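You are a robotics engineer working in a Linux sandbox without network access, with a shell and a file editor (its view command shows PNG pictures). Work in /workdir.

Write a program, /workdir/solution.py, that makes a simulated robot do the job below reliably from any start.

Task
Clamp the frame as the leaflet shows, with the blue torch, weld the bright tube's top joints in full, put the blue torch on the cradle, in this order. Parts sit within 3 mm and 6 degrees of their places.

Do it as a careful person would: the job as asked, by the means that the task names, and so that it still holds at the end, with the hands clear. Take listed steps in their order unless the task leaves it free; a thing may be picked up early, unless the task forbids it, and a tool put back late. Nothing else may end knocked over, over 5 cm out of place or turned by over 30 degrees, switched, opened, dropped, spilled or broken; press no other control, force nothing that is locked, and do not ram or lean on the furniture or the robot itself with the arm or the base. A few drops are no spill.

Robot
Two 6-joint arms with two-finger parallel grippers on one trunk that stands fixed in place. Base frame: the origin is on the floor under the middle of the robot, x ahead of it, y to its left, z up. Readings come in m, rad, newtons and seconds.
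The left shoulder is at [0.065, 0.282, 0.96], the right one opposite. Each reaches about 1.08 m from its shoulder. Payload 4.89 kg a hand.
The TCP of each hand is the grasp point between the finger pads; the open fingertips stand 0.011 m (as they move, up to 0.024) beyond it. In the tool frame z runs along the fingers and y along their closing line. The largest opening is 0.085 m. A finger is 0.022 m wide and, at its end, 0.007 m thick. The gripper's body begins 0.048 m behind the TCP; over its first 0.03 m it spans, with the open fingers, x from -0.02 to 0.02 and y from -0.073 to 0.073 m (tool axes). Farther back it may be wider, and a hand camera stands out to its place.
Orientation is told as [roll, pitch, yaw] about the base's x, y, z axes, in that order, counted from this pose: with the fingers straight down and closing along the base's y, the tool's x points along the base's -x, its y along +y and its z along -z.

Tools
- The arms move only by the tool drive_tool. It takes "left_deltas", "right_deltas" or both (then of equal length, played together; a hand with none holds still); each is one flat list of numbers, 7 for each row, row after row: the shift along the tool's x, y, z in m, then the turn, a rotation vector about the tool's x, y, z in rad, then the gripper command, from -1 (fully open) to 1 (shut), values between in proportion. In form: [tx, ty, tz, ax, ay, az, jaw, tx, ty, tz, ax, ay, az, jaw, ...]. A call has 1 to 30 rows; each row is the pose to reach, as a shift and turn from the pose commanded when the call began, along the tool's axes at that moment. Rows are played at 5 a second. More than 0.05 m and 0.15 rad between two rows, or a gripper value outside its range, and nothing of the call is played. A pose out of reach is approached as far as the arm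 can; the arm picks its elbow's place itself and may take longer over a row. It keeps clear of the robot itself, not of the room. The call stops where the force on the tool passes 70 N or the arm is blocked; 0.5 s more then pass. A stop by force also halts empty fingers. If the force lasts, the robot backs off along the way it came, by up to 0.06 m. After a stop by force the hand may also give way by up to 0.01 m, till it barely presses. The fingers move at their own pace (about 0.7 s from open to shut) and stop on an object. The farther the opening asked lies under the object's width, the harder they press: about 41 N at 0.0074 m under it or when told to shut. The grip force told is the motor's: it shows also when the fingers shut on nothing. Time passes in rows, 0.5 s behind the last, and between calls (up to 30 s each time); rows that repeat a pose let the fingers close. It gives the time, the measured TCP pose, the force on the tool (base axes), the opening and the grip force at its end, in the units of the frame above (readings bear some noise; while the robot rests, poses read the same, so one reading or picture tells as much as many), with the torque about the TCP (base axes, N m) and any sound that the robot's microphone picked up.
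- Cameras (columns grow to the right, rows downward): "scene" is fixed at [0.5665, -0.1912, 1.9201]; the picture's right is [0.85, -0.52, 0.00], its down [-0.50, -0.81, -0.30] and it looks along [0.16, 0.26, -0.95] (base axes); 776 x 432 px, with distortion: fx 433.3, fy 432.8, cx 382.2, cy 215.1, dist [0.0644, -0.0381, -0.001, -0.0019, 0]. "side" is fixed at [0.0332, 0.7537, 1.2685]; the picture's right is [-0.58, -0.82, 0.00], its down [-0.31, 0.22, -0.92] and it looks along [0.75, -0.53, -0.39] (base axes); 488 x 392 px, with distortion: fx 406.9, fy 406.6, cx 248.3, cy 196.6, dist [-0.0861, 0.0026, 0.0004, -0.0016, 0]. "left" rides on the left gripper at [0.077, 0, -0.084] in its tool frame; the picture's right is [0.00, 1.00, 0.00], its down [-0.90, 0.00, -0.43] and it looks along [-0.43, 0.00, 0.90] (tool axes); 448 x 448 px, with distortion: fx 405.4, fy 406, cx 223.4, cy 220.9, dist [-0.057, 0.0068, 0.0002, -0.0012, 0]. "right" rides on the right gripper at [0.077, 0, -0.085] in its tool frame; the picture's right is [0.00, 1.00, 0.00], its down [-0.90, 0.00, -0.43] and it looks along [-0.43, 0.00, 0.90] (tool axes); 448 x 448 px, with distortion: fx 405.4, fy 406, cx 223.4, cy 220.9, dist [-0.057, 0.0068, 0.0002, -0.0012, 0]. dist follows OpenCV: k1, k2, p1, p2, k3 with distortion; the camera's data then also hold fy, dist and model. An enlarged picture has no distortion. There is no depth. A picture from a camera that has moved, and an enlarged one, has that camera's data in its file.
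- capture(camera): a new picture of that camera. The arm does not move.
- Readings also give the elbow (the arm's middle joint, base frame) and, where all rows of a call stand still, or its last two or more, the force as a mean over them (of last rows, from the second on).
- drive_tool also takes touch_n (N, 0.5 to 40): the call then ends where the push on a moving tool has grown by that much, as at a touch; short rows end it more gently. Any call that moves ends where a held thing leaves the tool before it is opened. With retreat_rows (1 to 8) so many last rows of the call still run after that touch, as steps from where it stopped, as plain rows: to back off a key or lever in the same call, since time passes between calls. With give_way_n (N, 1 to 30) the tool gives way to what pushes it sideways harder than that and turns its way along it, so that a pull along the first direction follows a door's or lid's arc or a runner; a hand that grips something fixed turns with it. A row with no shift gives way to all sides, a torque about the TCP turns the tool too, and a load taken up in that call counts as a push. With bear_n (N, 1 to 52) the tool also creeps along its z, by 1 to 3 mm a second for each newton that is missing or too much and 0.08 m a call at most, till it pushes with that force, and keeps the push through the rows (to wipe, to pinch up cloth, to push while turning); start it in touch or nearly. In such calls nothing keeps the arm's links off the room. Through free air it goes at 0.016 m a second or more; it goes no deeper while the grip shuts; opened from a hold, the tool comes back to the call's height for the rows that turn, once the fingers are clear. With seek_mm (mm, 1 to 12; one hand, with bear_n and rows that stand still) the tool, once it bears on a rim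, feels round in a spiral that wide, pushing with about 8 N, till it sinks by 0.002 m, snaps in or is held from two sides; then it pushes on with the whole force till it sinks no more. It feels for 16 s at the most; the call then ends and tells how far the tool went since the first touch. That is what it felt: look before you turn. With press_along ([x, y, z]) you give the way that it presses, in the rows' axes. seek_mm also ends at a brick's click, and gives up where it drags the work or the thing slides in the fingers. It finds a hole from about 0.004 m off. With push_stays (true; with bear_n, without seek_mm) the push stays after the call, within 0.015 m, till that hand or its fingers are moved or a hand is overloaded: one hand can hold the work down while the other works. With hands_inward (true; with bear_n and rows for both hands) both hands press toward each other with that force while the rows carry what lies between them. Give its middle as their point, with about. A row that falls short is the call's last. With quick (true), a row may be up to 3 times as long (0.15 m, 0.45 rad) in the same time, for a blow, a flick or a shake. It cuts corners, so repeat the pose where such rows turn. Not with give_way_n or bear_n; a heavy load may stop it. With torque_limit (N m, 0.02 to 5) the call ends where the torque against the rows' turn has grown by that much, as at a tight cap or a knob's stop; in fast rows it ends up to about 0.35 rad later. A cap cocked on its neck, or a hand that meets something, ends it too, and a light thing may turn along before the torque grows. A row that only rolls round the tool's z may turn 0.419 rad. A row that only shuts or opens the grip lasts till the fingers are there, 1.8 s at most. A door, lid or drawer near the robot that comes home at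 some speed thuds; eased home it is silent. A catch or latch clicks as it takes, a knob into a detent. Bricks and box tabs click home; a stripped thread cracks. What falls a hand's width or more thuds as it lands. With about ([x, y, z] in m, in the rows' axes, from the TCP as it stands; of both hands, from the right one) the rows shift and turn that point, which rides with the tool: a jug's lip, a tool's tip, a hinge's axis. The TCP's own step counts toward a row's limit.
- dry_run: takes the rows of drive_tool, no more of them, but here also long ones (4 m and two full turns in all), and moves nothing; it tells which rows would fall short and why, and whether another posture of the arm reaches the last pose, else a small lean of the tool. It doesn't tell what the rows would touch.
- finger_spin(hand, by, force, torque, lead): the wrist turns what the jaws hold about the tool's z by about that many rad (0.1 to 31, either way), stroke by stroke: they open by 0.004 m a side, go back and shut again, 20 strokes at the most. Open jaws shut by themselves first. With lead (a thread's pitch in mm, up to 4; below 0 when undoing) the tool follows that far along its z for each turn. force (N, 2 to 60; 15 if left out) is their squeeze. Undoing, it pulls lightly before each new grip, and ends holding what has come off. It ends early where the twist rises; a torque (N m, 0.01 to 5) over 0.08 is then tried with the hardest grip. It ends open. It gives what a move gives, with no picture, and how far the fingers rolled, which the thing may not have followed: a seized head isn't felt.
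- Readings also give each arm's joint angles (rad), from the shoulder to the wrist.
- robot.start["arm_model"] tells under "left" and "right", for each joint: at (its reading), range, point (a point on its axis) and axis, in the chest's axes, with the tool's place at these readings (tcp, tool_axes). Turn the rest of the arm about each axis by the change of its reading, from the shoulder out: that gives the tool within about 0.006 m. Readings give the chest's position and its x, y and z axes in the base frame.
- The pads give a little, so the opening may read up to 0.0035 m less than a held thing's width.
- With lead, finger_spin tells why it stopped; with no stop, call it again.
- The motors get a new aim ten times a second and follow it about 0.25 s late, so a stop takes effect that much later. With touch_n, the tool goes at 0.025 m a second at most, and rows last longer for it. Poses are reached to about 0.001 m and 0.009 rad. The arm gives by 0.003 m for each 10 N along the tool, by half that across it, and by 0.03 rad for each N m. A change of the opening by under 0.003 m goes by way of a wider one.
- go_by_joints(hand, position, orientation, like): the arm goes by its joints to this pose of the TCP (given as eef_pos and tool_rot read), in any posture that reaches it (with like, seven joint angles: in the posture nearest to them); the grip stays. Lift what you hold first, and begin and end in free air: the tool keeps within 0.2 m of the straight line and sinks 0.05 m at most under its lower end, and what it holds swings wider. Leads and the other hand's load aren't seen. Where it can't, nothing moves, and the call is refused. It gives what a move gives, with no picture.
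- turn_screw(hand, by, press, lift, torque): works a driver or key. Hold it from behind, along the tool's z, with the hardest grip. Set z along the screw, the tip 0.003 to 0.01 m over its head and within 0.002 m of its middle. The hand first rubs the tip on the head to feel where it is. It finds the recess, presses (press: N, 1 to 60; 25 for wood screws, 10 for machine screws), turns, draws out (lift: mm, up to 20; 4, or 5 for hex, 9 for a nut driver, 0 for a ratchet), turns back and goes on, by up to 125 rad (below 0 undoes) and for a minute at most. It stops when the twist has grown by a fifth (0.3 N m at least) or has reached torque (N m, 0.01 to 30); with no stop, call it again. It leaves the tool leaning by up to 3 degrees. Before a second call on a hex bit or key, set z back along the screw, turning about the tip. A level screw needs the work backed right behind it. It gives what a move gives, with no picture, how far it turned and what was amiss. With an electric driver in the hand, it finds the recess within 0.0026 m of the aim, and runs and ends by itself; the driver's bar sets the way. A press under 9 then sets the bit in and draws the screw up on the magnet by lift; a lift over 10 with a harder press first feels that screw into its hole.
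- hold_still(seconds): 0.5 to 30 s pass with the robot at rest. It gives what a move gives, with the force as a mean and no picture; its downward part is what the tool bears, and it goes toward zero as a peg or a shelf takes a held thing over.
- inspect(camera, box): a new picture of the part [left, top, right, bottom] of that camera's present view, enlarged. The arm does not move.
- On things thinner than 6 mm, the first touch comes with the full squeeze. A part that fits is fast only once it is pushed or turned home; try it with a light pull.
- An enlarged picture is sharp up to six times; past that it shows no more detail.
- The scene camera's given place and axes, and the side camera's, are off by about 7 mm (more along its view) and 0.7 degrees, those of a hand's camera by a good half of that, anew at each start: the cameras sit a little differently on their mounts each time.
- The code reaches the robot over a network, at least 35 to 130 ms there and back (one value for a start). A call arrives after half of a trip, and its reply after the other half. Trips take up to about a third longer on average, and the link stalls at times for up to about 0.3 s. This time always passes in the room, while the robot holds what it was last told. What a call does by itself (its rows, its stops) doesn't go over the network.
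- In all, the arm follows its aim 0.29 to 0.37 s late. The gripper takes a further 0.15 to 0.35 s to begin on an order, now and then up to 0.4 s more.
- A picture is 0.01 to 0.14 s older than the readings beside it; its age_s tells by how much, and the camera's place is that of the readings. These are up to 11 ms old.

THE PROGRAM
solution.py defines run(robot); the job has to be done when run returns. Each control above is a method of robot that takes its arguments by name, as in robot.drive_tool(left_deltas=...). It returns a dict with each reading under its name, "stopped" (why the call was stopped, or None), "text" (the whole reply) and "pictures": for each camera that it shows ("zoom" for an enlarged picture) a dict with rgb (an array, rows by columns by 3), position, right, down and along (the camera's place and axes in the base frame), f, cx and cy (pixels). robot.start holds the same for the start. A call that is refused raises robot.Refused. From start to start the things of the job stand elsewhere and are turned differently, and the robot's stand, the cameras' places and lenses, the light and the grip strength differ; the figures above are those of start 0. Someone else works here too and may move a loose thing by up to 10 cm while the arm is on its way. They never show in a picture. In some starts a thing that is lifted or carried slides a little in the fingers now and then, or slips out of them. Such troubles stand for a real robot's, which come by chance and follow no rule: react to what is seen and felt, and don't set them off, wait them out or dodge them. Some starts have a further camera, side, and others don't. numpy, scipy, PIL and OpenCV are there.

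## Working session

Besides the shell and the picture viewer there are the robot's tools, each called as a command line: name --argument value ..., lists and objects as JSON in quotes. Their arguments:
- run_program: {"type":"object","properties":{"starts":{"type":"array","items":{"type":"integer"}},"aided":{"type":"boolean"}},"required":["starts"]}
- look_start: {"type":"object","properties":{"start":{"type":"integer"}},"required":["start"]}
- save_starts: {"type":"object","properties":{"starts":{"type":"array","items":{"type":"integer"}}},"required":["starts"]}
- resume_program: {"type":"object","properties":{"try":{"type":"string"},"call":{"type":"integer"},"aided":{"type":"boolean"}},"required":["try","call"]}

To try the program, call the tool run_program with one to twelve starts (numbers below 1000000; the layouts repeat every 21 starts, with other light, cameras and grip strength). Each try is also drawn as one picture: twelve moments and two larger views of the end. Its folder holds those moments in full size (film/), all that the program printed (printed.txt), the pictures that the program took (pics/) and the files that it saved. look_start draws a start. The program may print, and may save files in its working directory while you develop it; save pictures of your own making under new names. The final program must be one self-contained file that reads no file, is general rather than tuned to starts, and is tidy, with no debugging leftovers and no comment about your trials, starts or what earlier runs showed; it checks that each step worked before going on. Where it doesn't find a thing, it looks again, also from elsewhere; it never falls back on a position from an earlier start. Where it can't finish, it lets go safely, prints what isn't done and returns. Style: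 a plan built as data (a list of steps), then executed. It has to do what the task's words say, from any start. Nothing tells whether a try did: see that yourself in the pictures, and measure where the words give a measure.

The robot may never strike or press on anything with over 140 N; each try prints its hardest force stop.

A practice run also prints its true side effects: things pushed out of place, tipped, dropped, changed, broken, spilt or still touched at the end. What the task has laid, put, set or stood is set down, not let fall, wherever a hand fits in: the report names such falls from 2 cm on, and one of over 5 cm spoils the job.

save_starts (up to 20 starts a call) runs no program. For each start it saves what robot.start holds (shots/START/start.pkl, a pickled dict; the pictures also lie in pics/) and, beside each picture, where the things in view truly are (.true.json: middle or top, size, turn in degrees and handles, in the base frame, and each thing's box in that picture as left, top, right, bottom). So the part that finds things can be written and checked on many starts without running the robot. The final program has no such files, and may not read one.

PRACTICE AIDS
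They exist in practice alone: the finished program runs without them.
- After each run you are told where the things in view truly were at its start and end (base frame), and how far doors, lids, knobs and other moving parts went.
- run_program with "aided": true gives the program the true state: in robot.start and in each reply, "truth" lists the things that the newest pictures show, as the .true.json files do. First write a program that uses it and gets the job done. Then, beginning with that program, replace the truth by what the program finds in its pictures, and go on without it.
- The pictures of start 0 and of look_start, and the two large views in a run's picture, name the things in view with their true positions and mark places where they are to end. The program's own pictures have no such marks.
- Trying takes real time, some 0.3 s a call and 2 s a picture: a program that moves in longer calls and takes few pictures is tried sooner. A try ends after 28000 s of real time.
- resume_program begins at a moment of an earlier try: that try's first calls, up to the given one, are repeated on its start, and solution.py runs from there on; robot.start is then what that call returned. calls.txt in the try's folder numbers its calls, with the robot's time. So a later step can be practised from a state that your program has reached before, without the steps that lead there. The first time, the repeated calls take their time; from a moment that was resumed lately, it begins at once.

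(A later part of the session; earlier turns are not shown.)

View /workdir/m1.png

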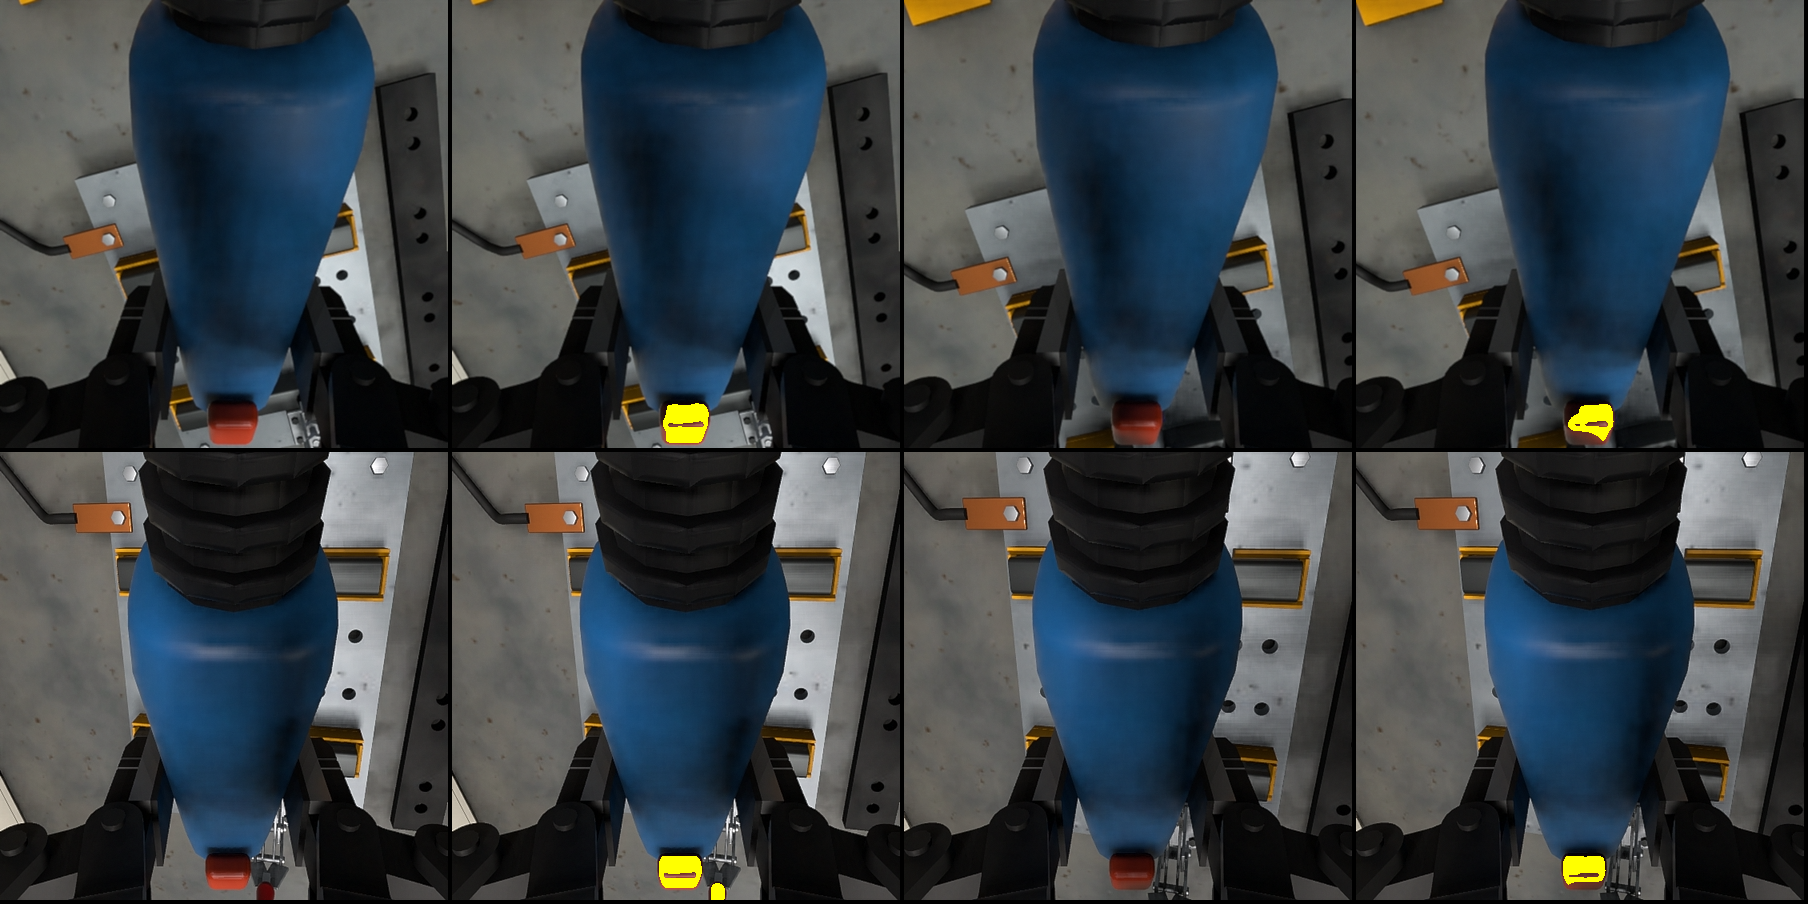

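```bash
cd /workdir && wc -l src/*.py && cat build.sh && cat src/p8b_weld.py
```

```text
   236 src/p1_geom.py
   174 src/p2_things.py
   478 src/p3_plan.py
   437 src/p4_vision.py
   107 src/p5_robot.py
    75 src/p6_move.py
   208 src/p7_survey.py
   204 src/p8_fit.py
    47 src/p8a_clamp.py
   189 src/p8b_weld.py
    46 src/p99_plan.py
  2201 total
#!/bin/bash
# usage: build.sh            -> final program (trace lines stripped)
#        build.sh files...   -> dev program
cd /workdir
if [ $# -eq 0 ]; then cat src/p[0-9]*_*.py | grep -vE '^ *trace\(' > solution.py; else cat src/p[0-9]*_*.py "$@" > solution.py; fi
python3 -c "import solution"


# ------------------------------------------------------------------------------------------ welding

TRAVEL_STEP = 1.24      # the nozzle's way in a row of 0.2 s
RUN_IN, RUN_OUT = 2.2, 3.8      # how far the arc goes before and after a bare stretch
CLEAR, TOUCHING, PRESSED = 25.0, -3.0, -15.0        # heights of the fingertips' aim over the trigger
CLICK_DELAY = 0.4       # in rows, from the fingertips' touch to the click
GIVE = 5.3      # by how much the torch yields to a finger that clicks it


class Welder(Clamper):
    """Works the torch: one hand holds it and the other clicks its trigger."""

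    def __init__(self, robot):
        super().__init__(robot)
        self.begun = set()      # the joints on which an arc has been struck

    def holder(self):
        return next((hand for hand in HANDS if self.loads[hand]), None)

    def burning(self):
        return self.arms.clicks % 2 == 1

    def loose_torch(self):
        self.survey()
        torch = next((part for part in self.cell.loose if part.kind is TORCH), None)
        if torch is None:
            raise Setback("the torch is not in sight")
        self.examine(torch)
        return torch

    def take_torch(self):
        """Lift the torch off its cradle; from here on each click switches it."""
        if not self.holder():
            torch = self.loose_torch()
            self.arms.clicks = 0
            if apart(torch.pose, self.cell.cradle)[0] < 6:
                self.cell.cradle = torch.pose
            self.lift_torch(torch)

    def lift_torch(self, torch):
        transfer = self.cell.torch_transfer(torch)
        if transfer is None:
            raise Setback("no hand can take the torch")
        trace("  torch transfer", transfer.hand, transfer.cost, untwist(transfer.grasp), untwist(inv(transfer.lying) @ transfer.source))
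        self.pick(torch, transfer)

    def held_torch(self):
        """The hand that holds the torch, switched off; a torch that lies loose is taken up first."""
        if not self.holder():
            self.lift_torch(self.loose_torch())
        hand = self.holder()
        if self.burning():
            self.switch_off(hand, self.take_aim(hand, -1)[1])
        return hand

    def weld(self, side):
        """Weld a joint, and then whatever stretch of it the pictures show to be bare."""
        hand = self.held_torch()
        for _ in range(4):
            bare, brown = self.see_joint(hand, side) if side in self.begun else ([(-JOINT_HALF, JOINT_HALF)], False)
            if brown and not bare:
                print("Not done: a sound weld; part of this bead is dull brown, which no further pass mends")
            if not bare:
                return
            self.lay_bead(hand, side, bare[0][0] - RUN_IN, bare[0][1] + RUN_OUT)
        raise Setback("the joint is not covered")

    def take_aim(self, hand, side):
        """Hold the torch over a joint, measure its nozzle and bring the other hand over the trigger.

        Tells the nozzle's stance, the pressing hand's pose on the torch and how the torch looks from its own hand.
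        """
        cell, other, load = self.cell, OTHER[hand], self.loads[hand]
        for measured in (False, True):
            _, stance, press = cell.weld_way(hand, load.pose, side)
            if stance is None:
                self.hang_up(hand)
                raise Setback("the joint is out of reach as the torch is held")
            self.park(other)
            torch = cell.torch_over(side, stance, -JOINT_HALF, AIMING_HEIGHT)
            self.travel(hand, torch @ inv(load.pose))
            if not measured:
                look = self.measure_nozzle(hand)
        self.arms.grip(other, 0)
        self.travel(other, torch @ shift(z=CLEAR) @ press)
        return stance, press, look

    def measure_nozzle(self, hand):
        other, load = OTHER[hand], self.loads[hand]
        look = self.view(hand)
        self.measure_load(hand, True)
        tool = self.arms.tool(hand)
        nozzle = apply(tool @ load.pose, NOZZLE_CORNERS)
        views = [self.view(other, nozzle, 12)]
        if self.vantage(other, nozzle, (190, 240, 300), views):
            views.append(self.view(other, nozzle, 12))
        found = fit([look, *views], TORCH.shape, tool @ load.pose, self.blockers(), (1.5, 0.7, 1.5, 0.5, 0.7, 0.5), tool, (2, 1.5, 1, 0.8))
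        trace("  nozzle", len(views), round(found.support, 2), untwist(inv(tool @ load.pose @ NOZZLE) @ found.pose @ NOZZLE))
        if found.support < 0.5:
            raise Setback("the nozzle is not seen clearly")
        load.pose = inv(tool) @ found.pose
        return look

    def has_slid(self, hand, look):
        """Whether the trigger has moved in the picture of the hand that holds the torch."""
        view = self.view(hand)
        around = view.cover(self.arms.tool(hand) @ self.loads[hand].pose @ grown(TORCH.boxes[1:2], 5)) > 0
        around &= view.cover(grown(self.limb(OTHER[hand])[:6], 3)) == 0
        before, now = ((tint(blur(one.image, 1.0), RED) > VIVID) & around for one in (look, view))
        moved = ndimage.binary_erosion(before ^ now, iterations=2).sum()
        trace("  slid", moved, (before ^ now).sum(), before.sum(), now.sum())
        return moved > 40

    def both_rows(self, hand, press, torches, fingers):
        """Rows for the two hands from the torch's poses and the fingertips' heights over its trigger."""
        torches = [torch @ shift(z=GIVE * (finger <= PRESSED)) for torch, finger in zip(torches, fingers)]
        return {hand: [torch @ inv(self.loads[hand].pose) for torch in torches],
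                OTHER[hand]: [torch @ shift(z=finger) @ press for torch, finger in zip(torches, fingers)]}

    def lay_bead(self, hand, side, start, end):
        """Click the torch on, travel from start to end along a joint, click it off and lift it, all in one call."""
        cell, arms = self.cell, self.arms
        stance, press, look = self.take_aim(hand, side)
        count = max(round((end - start) / TRAVEL_STEP), 5)
        places = (start + end) / 2 + (np.arange(count + 6) - count / 2 - CLICK_DELAY) * TRAVEL_STEP
        heights = STANDOFF + np.r_[np.zeros(count + 4), 10, AIMING_HEIGHT - STANDOFF]
        torches = [cell.torch_over(side, stance, *place) for place in zip(places, heights)]
        click = [TOUCHING, PRESSED, PRESSED, TOUCHING]
        descent = straight(cell.torch_over(side, stance, -JOINT_HALF, AIMING_HEIGHT), torches[0], 6)
        arms.drive(self.both_rows(hand, press, descent + torches[:1] * 2, [CLEAR] * (len(descent) + 2)))
        if self.has_slid(hand, look):
            arms.drive(self.both_rows(hand, press, descent[::-1], [CLEAR] * len(descent)))
            raise Setback("the torch has slid in the fingers")
        arms.drive(self.both_rows(hand, press, torches[:1] * 6, np.linspace(CLEAR, TOUCHING, 6)))
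        trace("  start", apply(inv(cell.bench @ joint_frame(side)) @ arms.tool(hand) @ self.loads[hand].pose, NOZZLE[:3, 3]), places[0], untwist(stance), arms.force(OTHER[hand]))
        self.begun.add(side)
        arms.drive(self.both_rows(hand, press, torches[1:], (click + [2] * (count - 4) + click + [6, CLEAR])[1:]))
        trace("  passed", arms.clicks, self.has_slid(hand, look))
        self.switch_off(hand, press)

    def switch_off(self, hand, press):
        for depth in (PRESSED, PRESSED - 4, PRESSED - 8):
            if self.burning():
                torch = self.arms.aims[hand] @ self.loads[hand].pose
                self.arms.drive(self.both_rows(hand, press, [torch] * 7, [10, TOUCHING, depth, depth, TOUCHING, 10, CLEAR]))
        if self.burning():
            raise Setback("the torch does not click off")

    def see_joint(self, hand, side):
        """Draw the torch back, and judge the bead on a joint through the other hand's camera."""
        other, joint = OTHER[hand], self.cell.bench @ joint_frame(side)
        self.park(other)
        back = -unit((self.arms.aims[hand] @ self.loads[hand].pose)[:3, 0] * (1, 1, 0))
        any(self.try_travel(hand, shift(*80 * back + rise * UP) @ self.arms.aims[hand]) for rise in (20, 60, 100))
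        points, views = apply(joint, list(itertools.product((-14, 14), (-5, 5), (0.5,)))), []
        while len(views) < 3 and self.vantage(other, points, (200, 250, 300), views):
            views.append(self.view(other, points, 14))
            if views[-1].shows(points, self.limb(hand)).all():
                trace("  bead", side, judge_bead(views[-1], joint), views[-1].number)
                return judge_bead(views[-1], joint)
        raise Setback("no camera gets to see the joint")

    def hang_up(self, hand):
        """Lay the torch on its cradle and let go of it."""
        cell, load = self.cell, self.loads[hand]
        self.park(OTHER[hand])
        for target in (TORCH.rocked(cell.cradle, skew) for skew in SQUARE + SLIGHT):
            if self.hover(hand, target):
                return self.put(hand, target, True)
        raise Setback("the cradle is out of reach as the torch is held")

    def put_torch_back(self):
        for _ in range(3):
            if self.holder() or self.burning():
                self.hang_up(self.held_torch())
            torch = self.loose_torch()
            trace("  torch on cradle", untwist(inv(self.cell.cradle) @ torch.pose))
            if np.all(np.less(apart(torch.pose, self.cell.cradle), (4, 6))):
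                self.park(*HANDS)
                return
            self.lift_torch(torch)
        raise Setback("the torch does not get to its place")

    def let_go(self):
        if self.holder():
            self.hang_up(self.held_torch())
        self.park(*HANDS)
```

```bash
cd /workdir && cat src/p7_survey.py && cat src/p99_plan.py
```

```text
# --------------------------------------------------------------------------------- knowing the cell

STOCK = {NEST: 4, BEAM: 2, TUBE: 1, TORCH: 1}
WORKTOP = ((-245, 270), (-560, 640))      # the part of the table on which parts are looked for
ON_A_LEVEL = (4, 3, 0.1, 0.05, 0.05, 1.5)   # the slack of a bar that lies flat, in its own axes


class Surveyor(Mover):
    """Finds the fixture and the things around it."""

    def in_bench(self, points):
        return apply(self.cell.bench, points)

    def blockers(self, but=None):
        """What may hide a part from a camera."""
        return np.concatenate([self.cell.bench @ grown(PLATE[None], -1), self.cell.obstacles(but)[3:]])

    def yellow(self, but=None):
        nests = [part.boxes() for part in self.cell.loose + self.cell.fitted if part.kind is NEST and part is not but]
        return np.concatenate([grown(self.cell.cradle_boxes(), 4), *nests])

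    def looks(self):
        """Views of the worktop, each with its camera: from overhead first, then from the hands, held high."""
        self.park(*HANDS)
        yield "scene", self.view("scene")
        for hand in HANDS:
            for y in (140, 400):
                if self.try_travel(hand, self.cell.bench @ frame((-170, SIDE[hand] * y, 360), -UP, (-1, 0, 0))):
                    yield hand, self.view(hand)
            self.park(hand)

    def find_fixture(self):
        """Find the plate, and the leaflet and the cradle beside it; calibrate all cameras by the plate's holes."""
        cell = self.cell
        found = next(filter(None, (find_holes(view, WITHIN_REACH, 450) for _, view in self.looks())), None)
        if found is None:
            raise Setback("the fixture plate is not in sight")
        cell.bench = found[2]
        self.find_leaflet()
        self.find_cradle()
        sightings = self.sight_holes("scene", 60)
        for hand in HANDS:
            earlier = []
            for roll in (-10, -100, 0, 90, -60, 50):
                if len(earlier) < 4 and self.vantage(hand, self.in_bench(HOLES), (300, 340), earlier, roll=roll):
                    new = self.sight_holes(hand, 25)
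                    earlier += [view for _, view, _, _ in new]
                    sightings += new
            self.park(hand)
        if len(sightings) < 6:
            raise Setback("the cameras do not see the plate's holes")
        bench, corrections, error = calibrate(sightings, cell.bench)
        trace("calibration", len(sightings), error, untwist(bench), {k: untwist(v) for k, v in corrections.items()})
        if error > 0.5 or not set(HANDS) <= set(corrections):
            raise Setback("the cameras do not agree on the plate's holes")
        for camera, correction in corrections.items():
            self.cameras.mounts[camera] = self.cameras.mounts[camera] @ correction
        cell.leaflet, cell.bench = bench @ inv(cell.bench) @ cell.leaflet, bench
        self.find_cradle()

    def find_leaflet(self):
        for _, view in self.looks():
            foot, clear = leaflet_foot(Chart([view], self.cell.bench @ shift(z=TABLE_Z), (125, 440), (-200, 640), 2.0))
            trace("leaflet", clear, untwist(inv(self.cell.bench) @ foot))
            if clear > 0.5:
                self.cell.leaflet = foot @ LEAFLET
                return
        raise Setback("the leaflet's stand is not in sight")

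    def find_cradle(self):
        """The cradle stands under the torch, which lies on it at first."""
        cell = self.cell
        for camera, view in self.looks():
            pose = torch_from_above(Chart([view], cell.bench @ shift(z=CRADLE_HEIGHT), *WORKTOP, 2.0), cell.leaflet)
            if pose is not None:
                view = self.view(camera, Part(TORCH, pose).corners(), 30)
                found = search([view], TORCH.shape, pose, cell.leaflet, (4, 3, 0.1, 0.1, 0.1, 1.5), pose)
                trace("cradle", camera, found.support, untwist(inv(cell.bench) @ pose), untwist(inv(cell.bench) @ found.pose))
                if found.support > 0.4:
                    cell.cradle = found.pose
                    cell.loose = [Part(TORCH, found.pose, 1.0)]
                    return
        raise Setback("the torch is not in sight")

    def sight_holes(self, camera, margin):
        view = self.view(camera, self.in_bench(HOLES), margin)
        found = find_holes(view, self.cell.bench, 170)
        return [] if found is None else [(camera, view, *found[:2])]

    def overhead_views(self):
        self.park(*HANDS)
        return [self.view("scene", self.in_bench([(x, y + dy, TABLE_Z) for x in WORKTOP[0] for dy in (-205, 205)]))
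                for y in (-355, 40, 435)]

    def missing(self, kind):
        return STOCK[kind] - sum(part.kind is kind for part in self.cell.loose + self.cell.fitted)

    def survey(self):
        """Bring the list of loose parts up to date; what the camera overhead misses, the hands look for."""
        cell, views = self.cell, self.overhead_views()
        cell.loose = [part for part in cell.loose if not self.has_moved(part, clearest(views, part.centre))]
        self.spot(views)
        if any(map(self.missing, STOCK)):
            for camera, view in self.looks():
                if camera in HANDS:
                    self.spot([view])

    def has_moved(self, part, view):
        """Whether a view shows that a part is not where it was."""
        blockers = self.blockers(part)
        if view.shows(part.corners(), blockers).mean() < 0.3:
            return False
        found = fit([view], part.kind.shape, part.pose, blockers, (1, 1, 0.5, 1, 1, 1), reaches=(1.5, 1, 0.8))
        trace("   unmoved", part.kind.name, round(found.support, 2), round(found.length), untwist(inv(part.pose) @ found.pose))
        return found.support < 0.5 or apart(found.pose, part.pose)[0] > 1.5 + part.doubt

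    def spot(self, views):
        """Add the missing parts that the views show to the list."""
        chart = Chart(views, self.cell.bench @ shift(z=TABLE_Z + 25), *WORKTOP, 1.5)
        for kind, spot in ((TORCH, self.spot_torch), (NEST, self.spot_nest), (TUBE, self.spot_bar), (BEAM, self.spot_bar)):
            while self.missing(kind) and (part := spot(views, chart, kind)):
                self.cell.loose.append(part)

    def on_ground(self, views, point, height):
        """The clearest view of a charted point, and where its ray is at a height over the table or the plate."""
        view = clearest(views, point)
        over_plate = inside(point[None], self.cell.bench @ grown(PLATE[None], 2) @ np.diag([1, 1, 9, 1])).any()
        return view, view.on_level(view.project(point), self.cell.bench[2, 3] + height + (0 if over_plate else TABLE_Z))

    def spot_torch(self, views, chart, kind):
        pose = torch_from_above(chart, self.cell.leaflet)
        if pose is None:
            return None
        view, middle = self.on_ground(views, apply(pose, HANDLE_MIDDLE), 16.5)
        cradled = apply(self.cell.cradle, HANDLE_MIDDLE)
        if norm(view.on_level(view.project(middle), cradled[2]) - cradled) < 12:
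            return Part(kind, self.cell.cradle, 3.0)
        return Part(kind, shift(*middle - apply(pose, HANDLE_MIDDLE)) @ pose, 30.0)

    def spot_nest(self, views, chart, kind):
        point, share = yellowest(chart, np.concatenate([grown(self.yellow(), 3), self.cell.bench @ BACKDROP, self.cell.leaflet]))
        if share < 0.25:
            return None
        view, point = self.on_ground(views, point, 21)
        found, merit = find_nest([view], point, self.blockers(), self.yellow(), ON_ITS_PINS, (6, 6, 1, 2, 2, 15))
        trace("   nest", apply(inv(self.cell.bench), point), round(share, 2), round(found.support, 2), round(merit, 2))
        return Part(kind, found.pose, 3.0)

    def spot_bar(self, views, chart, kind):
        best = (0.15, None)
        for score, pose in bar_poses(chart, kind, grown(self.cell.obstacles()[2:], 2), 4):
            if score > best[0]:
                view, centre = self.on_ground(views, pose[:3, 3], 12.5)
                pose[:3, 3] = centre
                found = search([view], kind.shape, pose, self.blockers(), ON_A_LEVEL, pose)
                trace("  ", kind.name, apply(inv(self.cell.bench), found.pose[:3, 3]), round(score, 2), round(found.support, 2), round(found.length))
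                best = max(best, (score * found.support, Part(kind, found.pose, 2.0)), key=lambda option: option[0])
        return best[1]

    def close_views(self, part, hand):
        """Two views of a part from different sides."""
        views, points = [], part.corners()
        for hand in (hand, OTHER[hand]):
            for _ in range(2):
                if len(views) < 2 and self.vantage(hand, points, part.kind.ranges, views, part):
                    views.append(self.view(hand, points, 45))
        if not views:
            raise Setback(f"no camera gets to see the {part.kind.name}")
        return views

    def examine(self, part):
        """Measure a loose part, and those next to it, from close by."""
        hand = "left" if part.centre[1] > 0 else "right"
        self.park(OTHER[hand])
        views, blockers = self.close_views(part, hand), self.blockers(part)
        found = None
        for found in self.guesses(part, views, blockers):
            trace("   examine", part.kind.name, round(found.support, 2), round(found.length), untwist(inv(part.pose) @ found.pose), apply(inv(self.cell.bench), found.pose[:3, 3]))
            if found.support > 0.55:
                break
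        else:
            self.cell.loose.remove(part)
            raise Setback(f"the {part.kind.name} is not where it was seen")
        part.pose, part.doubt = found.pose, 0.5
        for other in self.cell.loose:
            if other.doubt > 1 and all(view.shows(other.corners()).mean() > 0.7 for view in views):
                found = fit(views, other.kind.shape, other.pose, self.blockers(other), (2, 2, 2, 3, 3, 3))
                if found.support > 0.6:
                    other.pose, other.doubt = found.pose, 1.0

    def guesses(self, part, views, blockers):
        """Fits of a part, with ever fewer assumptions on how it lies."""
        if part.kind is NEST:
            for attitudes in (ON_ITS_PINS, ANY_WAY_UP):
                yield find_nest(views, part.centre, blockers, self.yellow(part), attitudes, (6, 6, 9, 15, 15, 15))[0]
        elif part.kind is TORCH:
            yield search(views, TORCH.shape, part.pose, blockers, (2, 2, 1, 0.1, 0.1, 0.5), part.pose)
            yield search(views, TORCH.shape, part.pose, blockers, (2, 2, 3, 4, 3, 1), part.pose)
        else:
            yield search(views, part.kind.shape, part.pose, blockers, ON_A_LEVEL, part.pose)
            yield find_propped_bar(views, part.kind, part.pose, blockers, self.cameras.mounts["scene"][:3, 3])


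def clearest(views, point):
    """The view that has a point nearest to its middle."""
    return min(views, key=lambda view: np.abs(view.project(point) / view.size - 0.5).max() + hidden(view.eye, point[None], view.body)[0])


# -------------------------------------------------------------------------------------------- plan

LOADING = [
    ("seat the far left nest", Fitter.seat, NEST, shift(75, 75)),
    ("seat the far right nest", Fitter.seat, NEST, shift(75, -75)),
    ("seat the near left nest", Fitter.seat, NEST, shift(-75, 75) @ turn("z", 180)),
    ("seat the near right nest", Fitter.seat, NEST, shift(-75, -75) @ turn("z", 180)),
    ("lay the right beam in its nests", Fitter.seat, BEAM, shift(0, -75, 18.5)),
    ("lay the left beam in its nests", Fitter.seat, BEAM, shift(0, 75, 18.5)),
    ("lay the bright tube in its saddles", Fitter.seat, TUBE, shift(TUBE_X, 0, 18.5) @ turn("z", 90)),
]
PLAN = [
    ("find the fixture", Surveyor.find_fixture),
    *LOADING,
    ("check the frame", Fitter.check_frame, [step[2:] for step in LOADING]),
    ("shut the right clamp", Clamper.clamp, -1),
    ("shut the left clamp", Clamper.clamp, 1),
    ("take the torch", Welder.take_torch),
    ("weld the left joint", Welder.weld, 1),
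    ("weld the right joint", Welder.weld, -1),
    ("lay the torch on its cradle", Welder.put_torch_back),
]
ATTEMPTS = 6


def carry_out(job, title, action, *arguments):
    """Try a step till it works; tells whether it did."""
    for _ in range(ATTEMPTS):
        try:
            job.free_hands()
            action(job, *arguments)
            return True
        except (Setback, job.arms.robot.Refused) as setback:
            print(f"{title}: {setback}")
    return False


def run(robot):
    job = Welder(robot)
    for number, step in enumerate(PLAN):
        if not carry_out(job, *step):
            carry_out(job, "let go", Welder.let_go)
            print("Not done: " + "; ".join(title for title, *_ in PLAN[number:]))
            return
```

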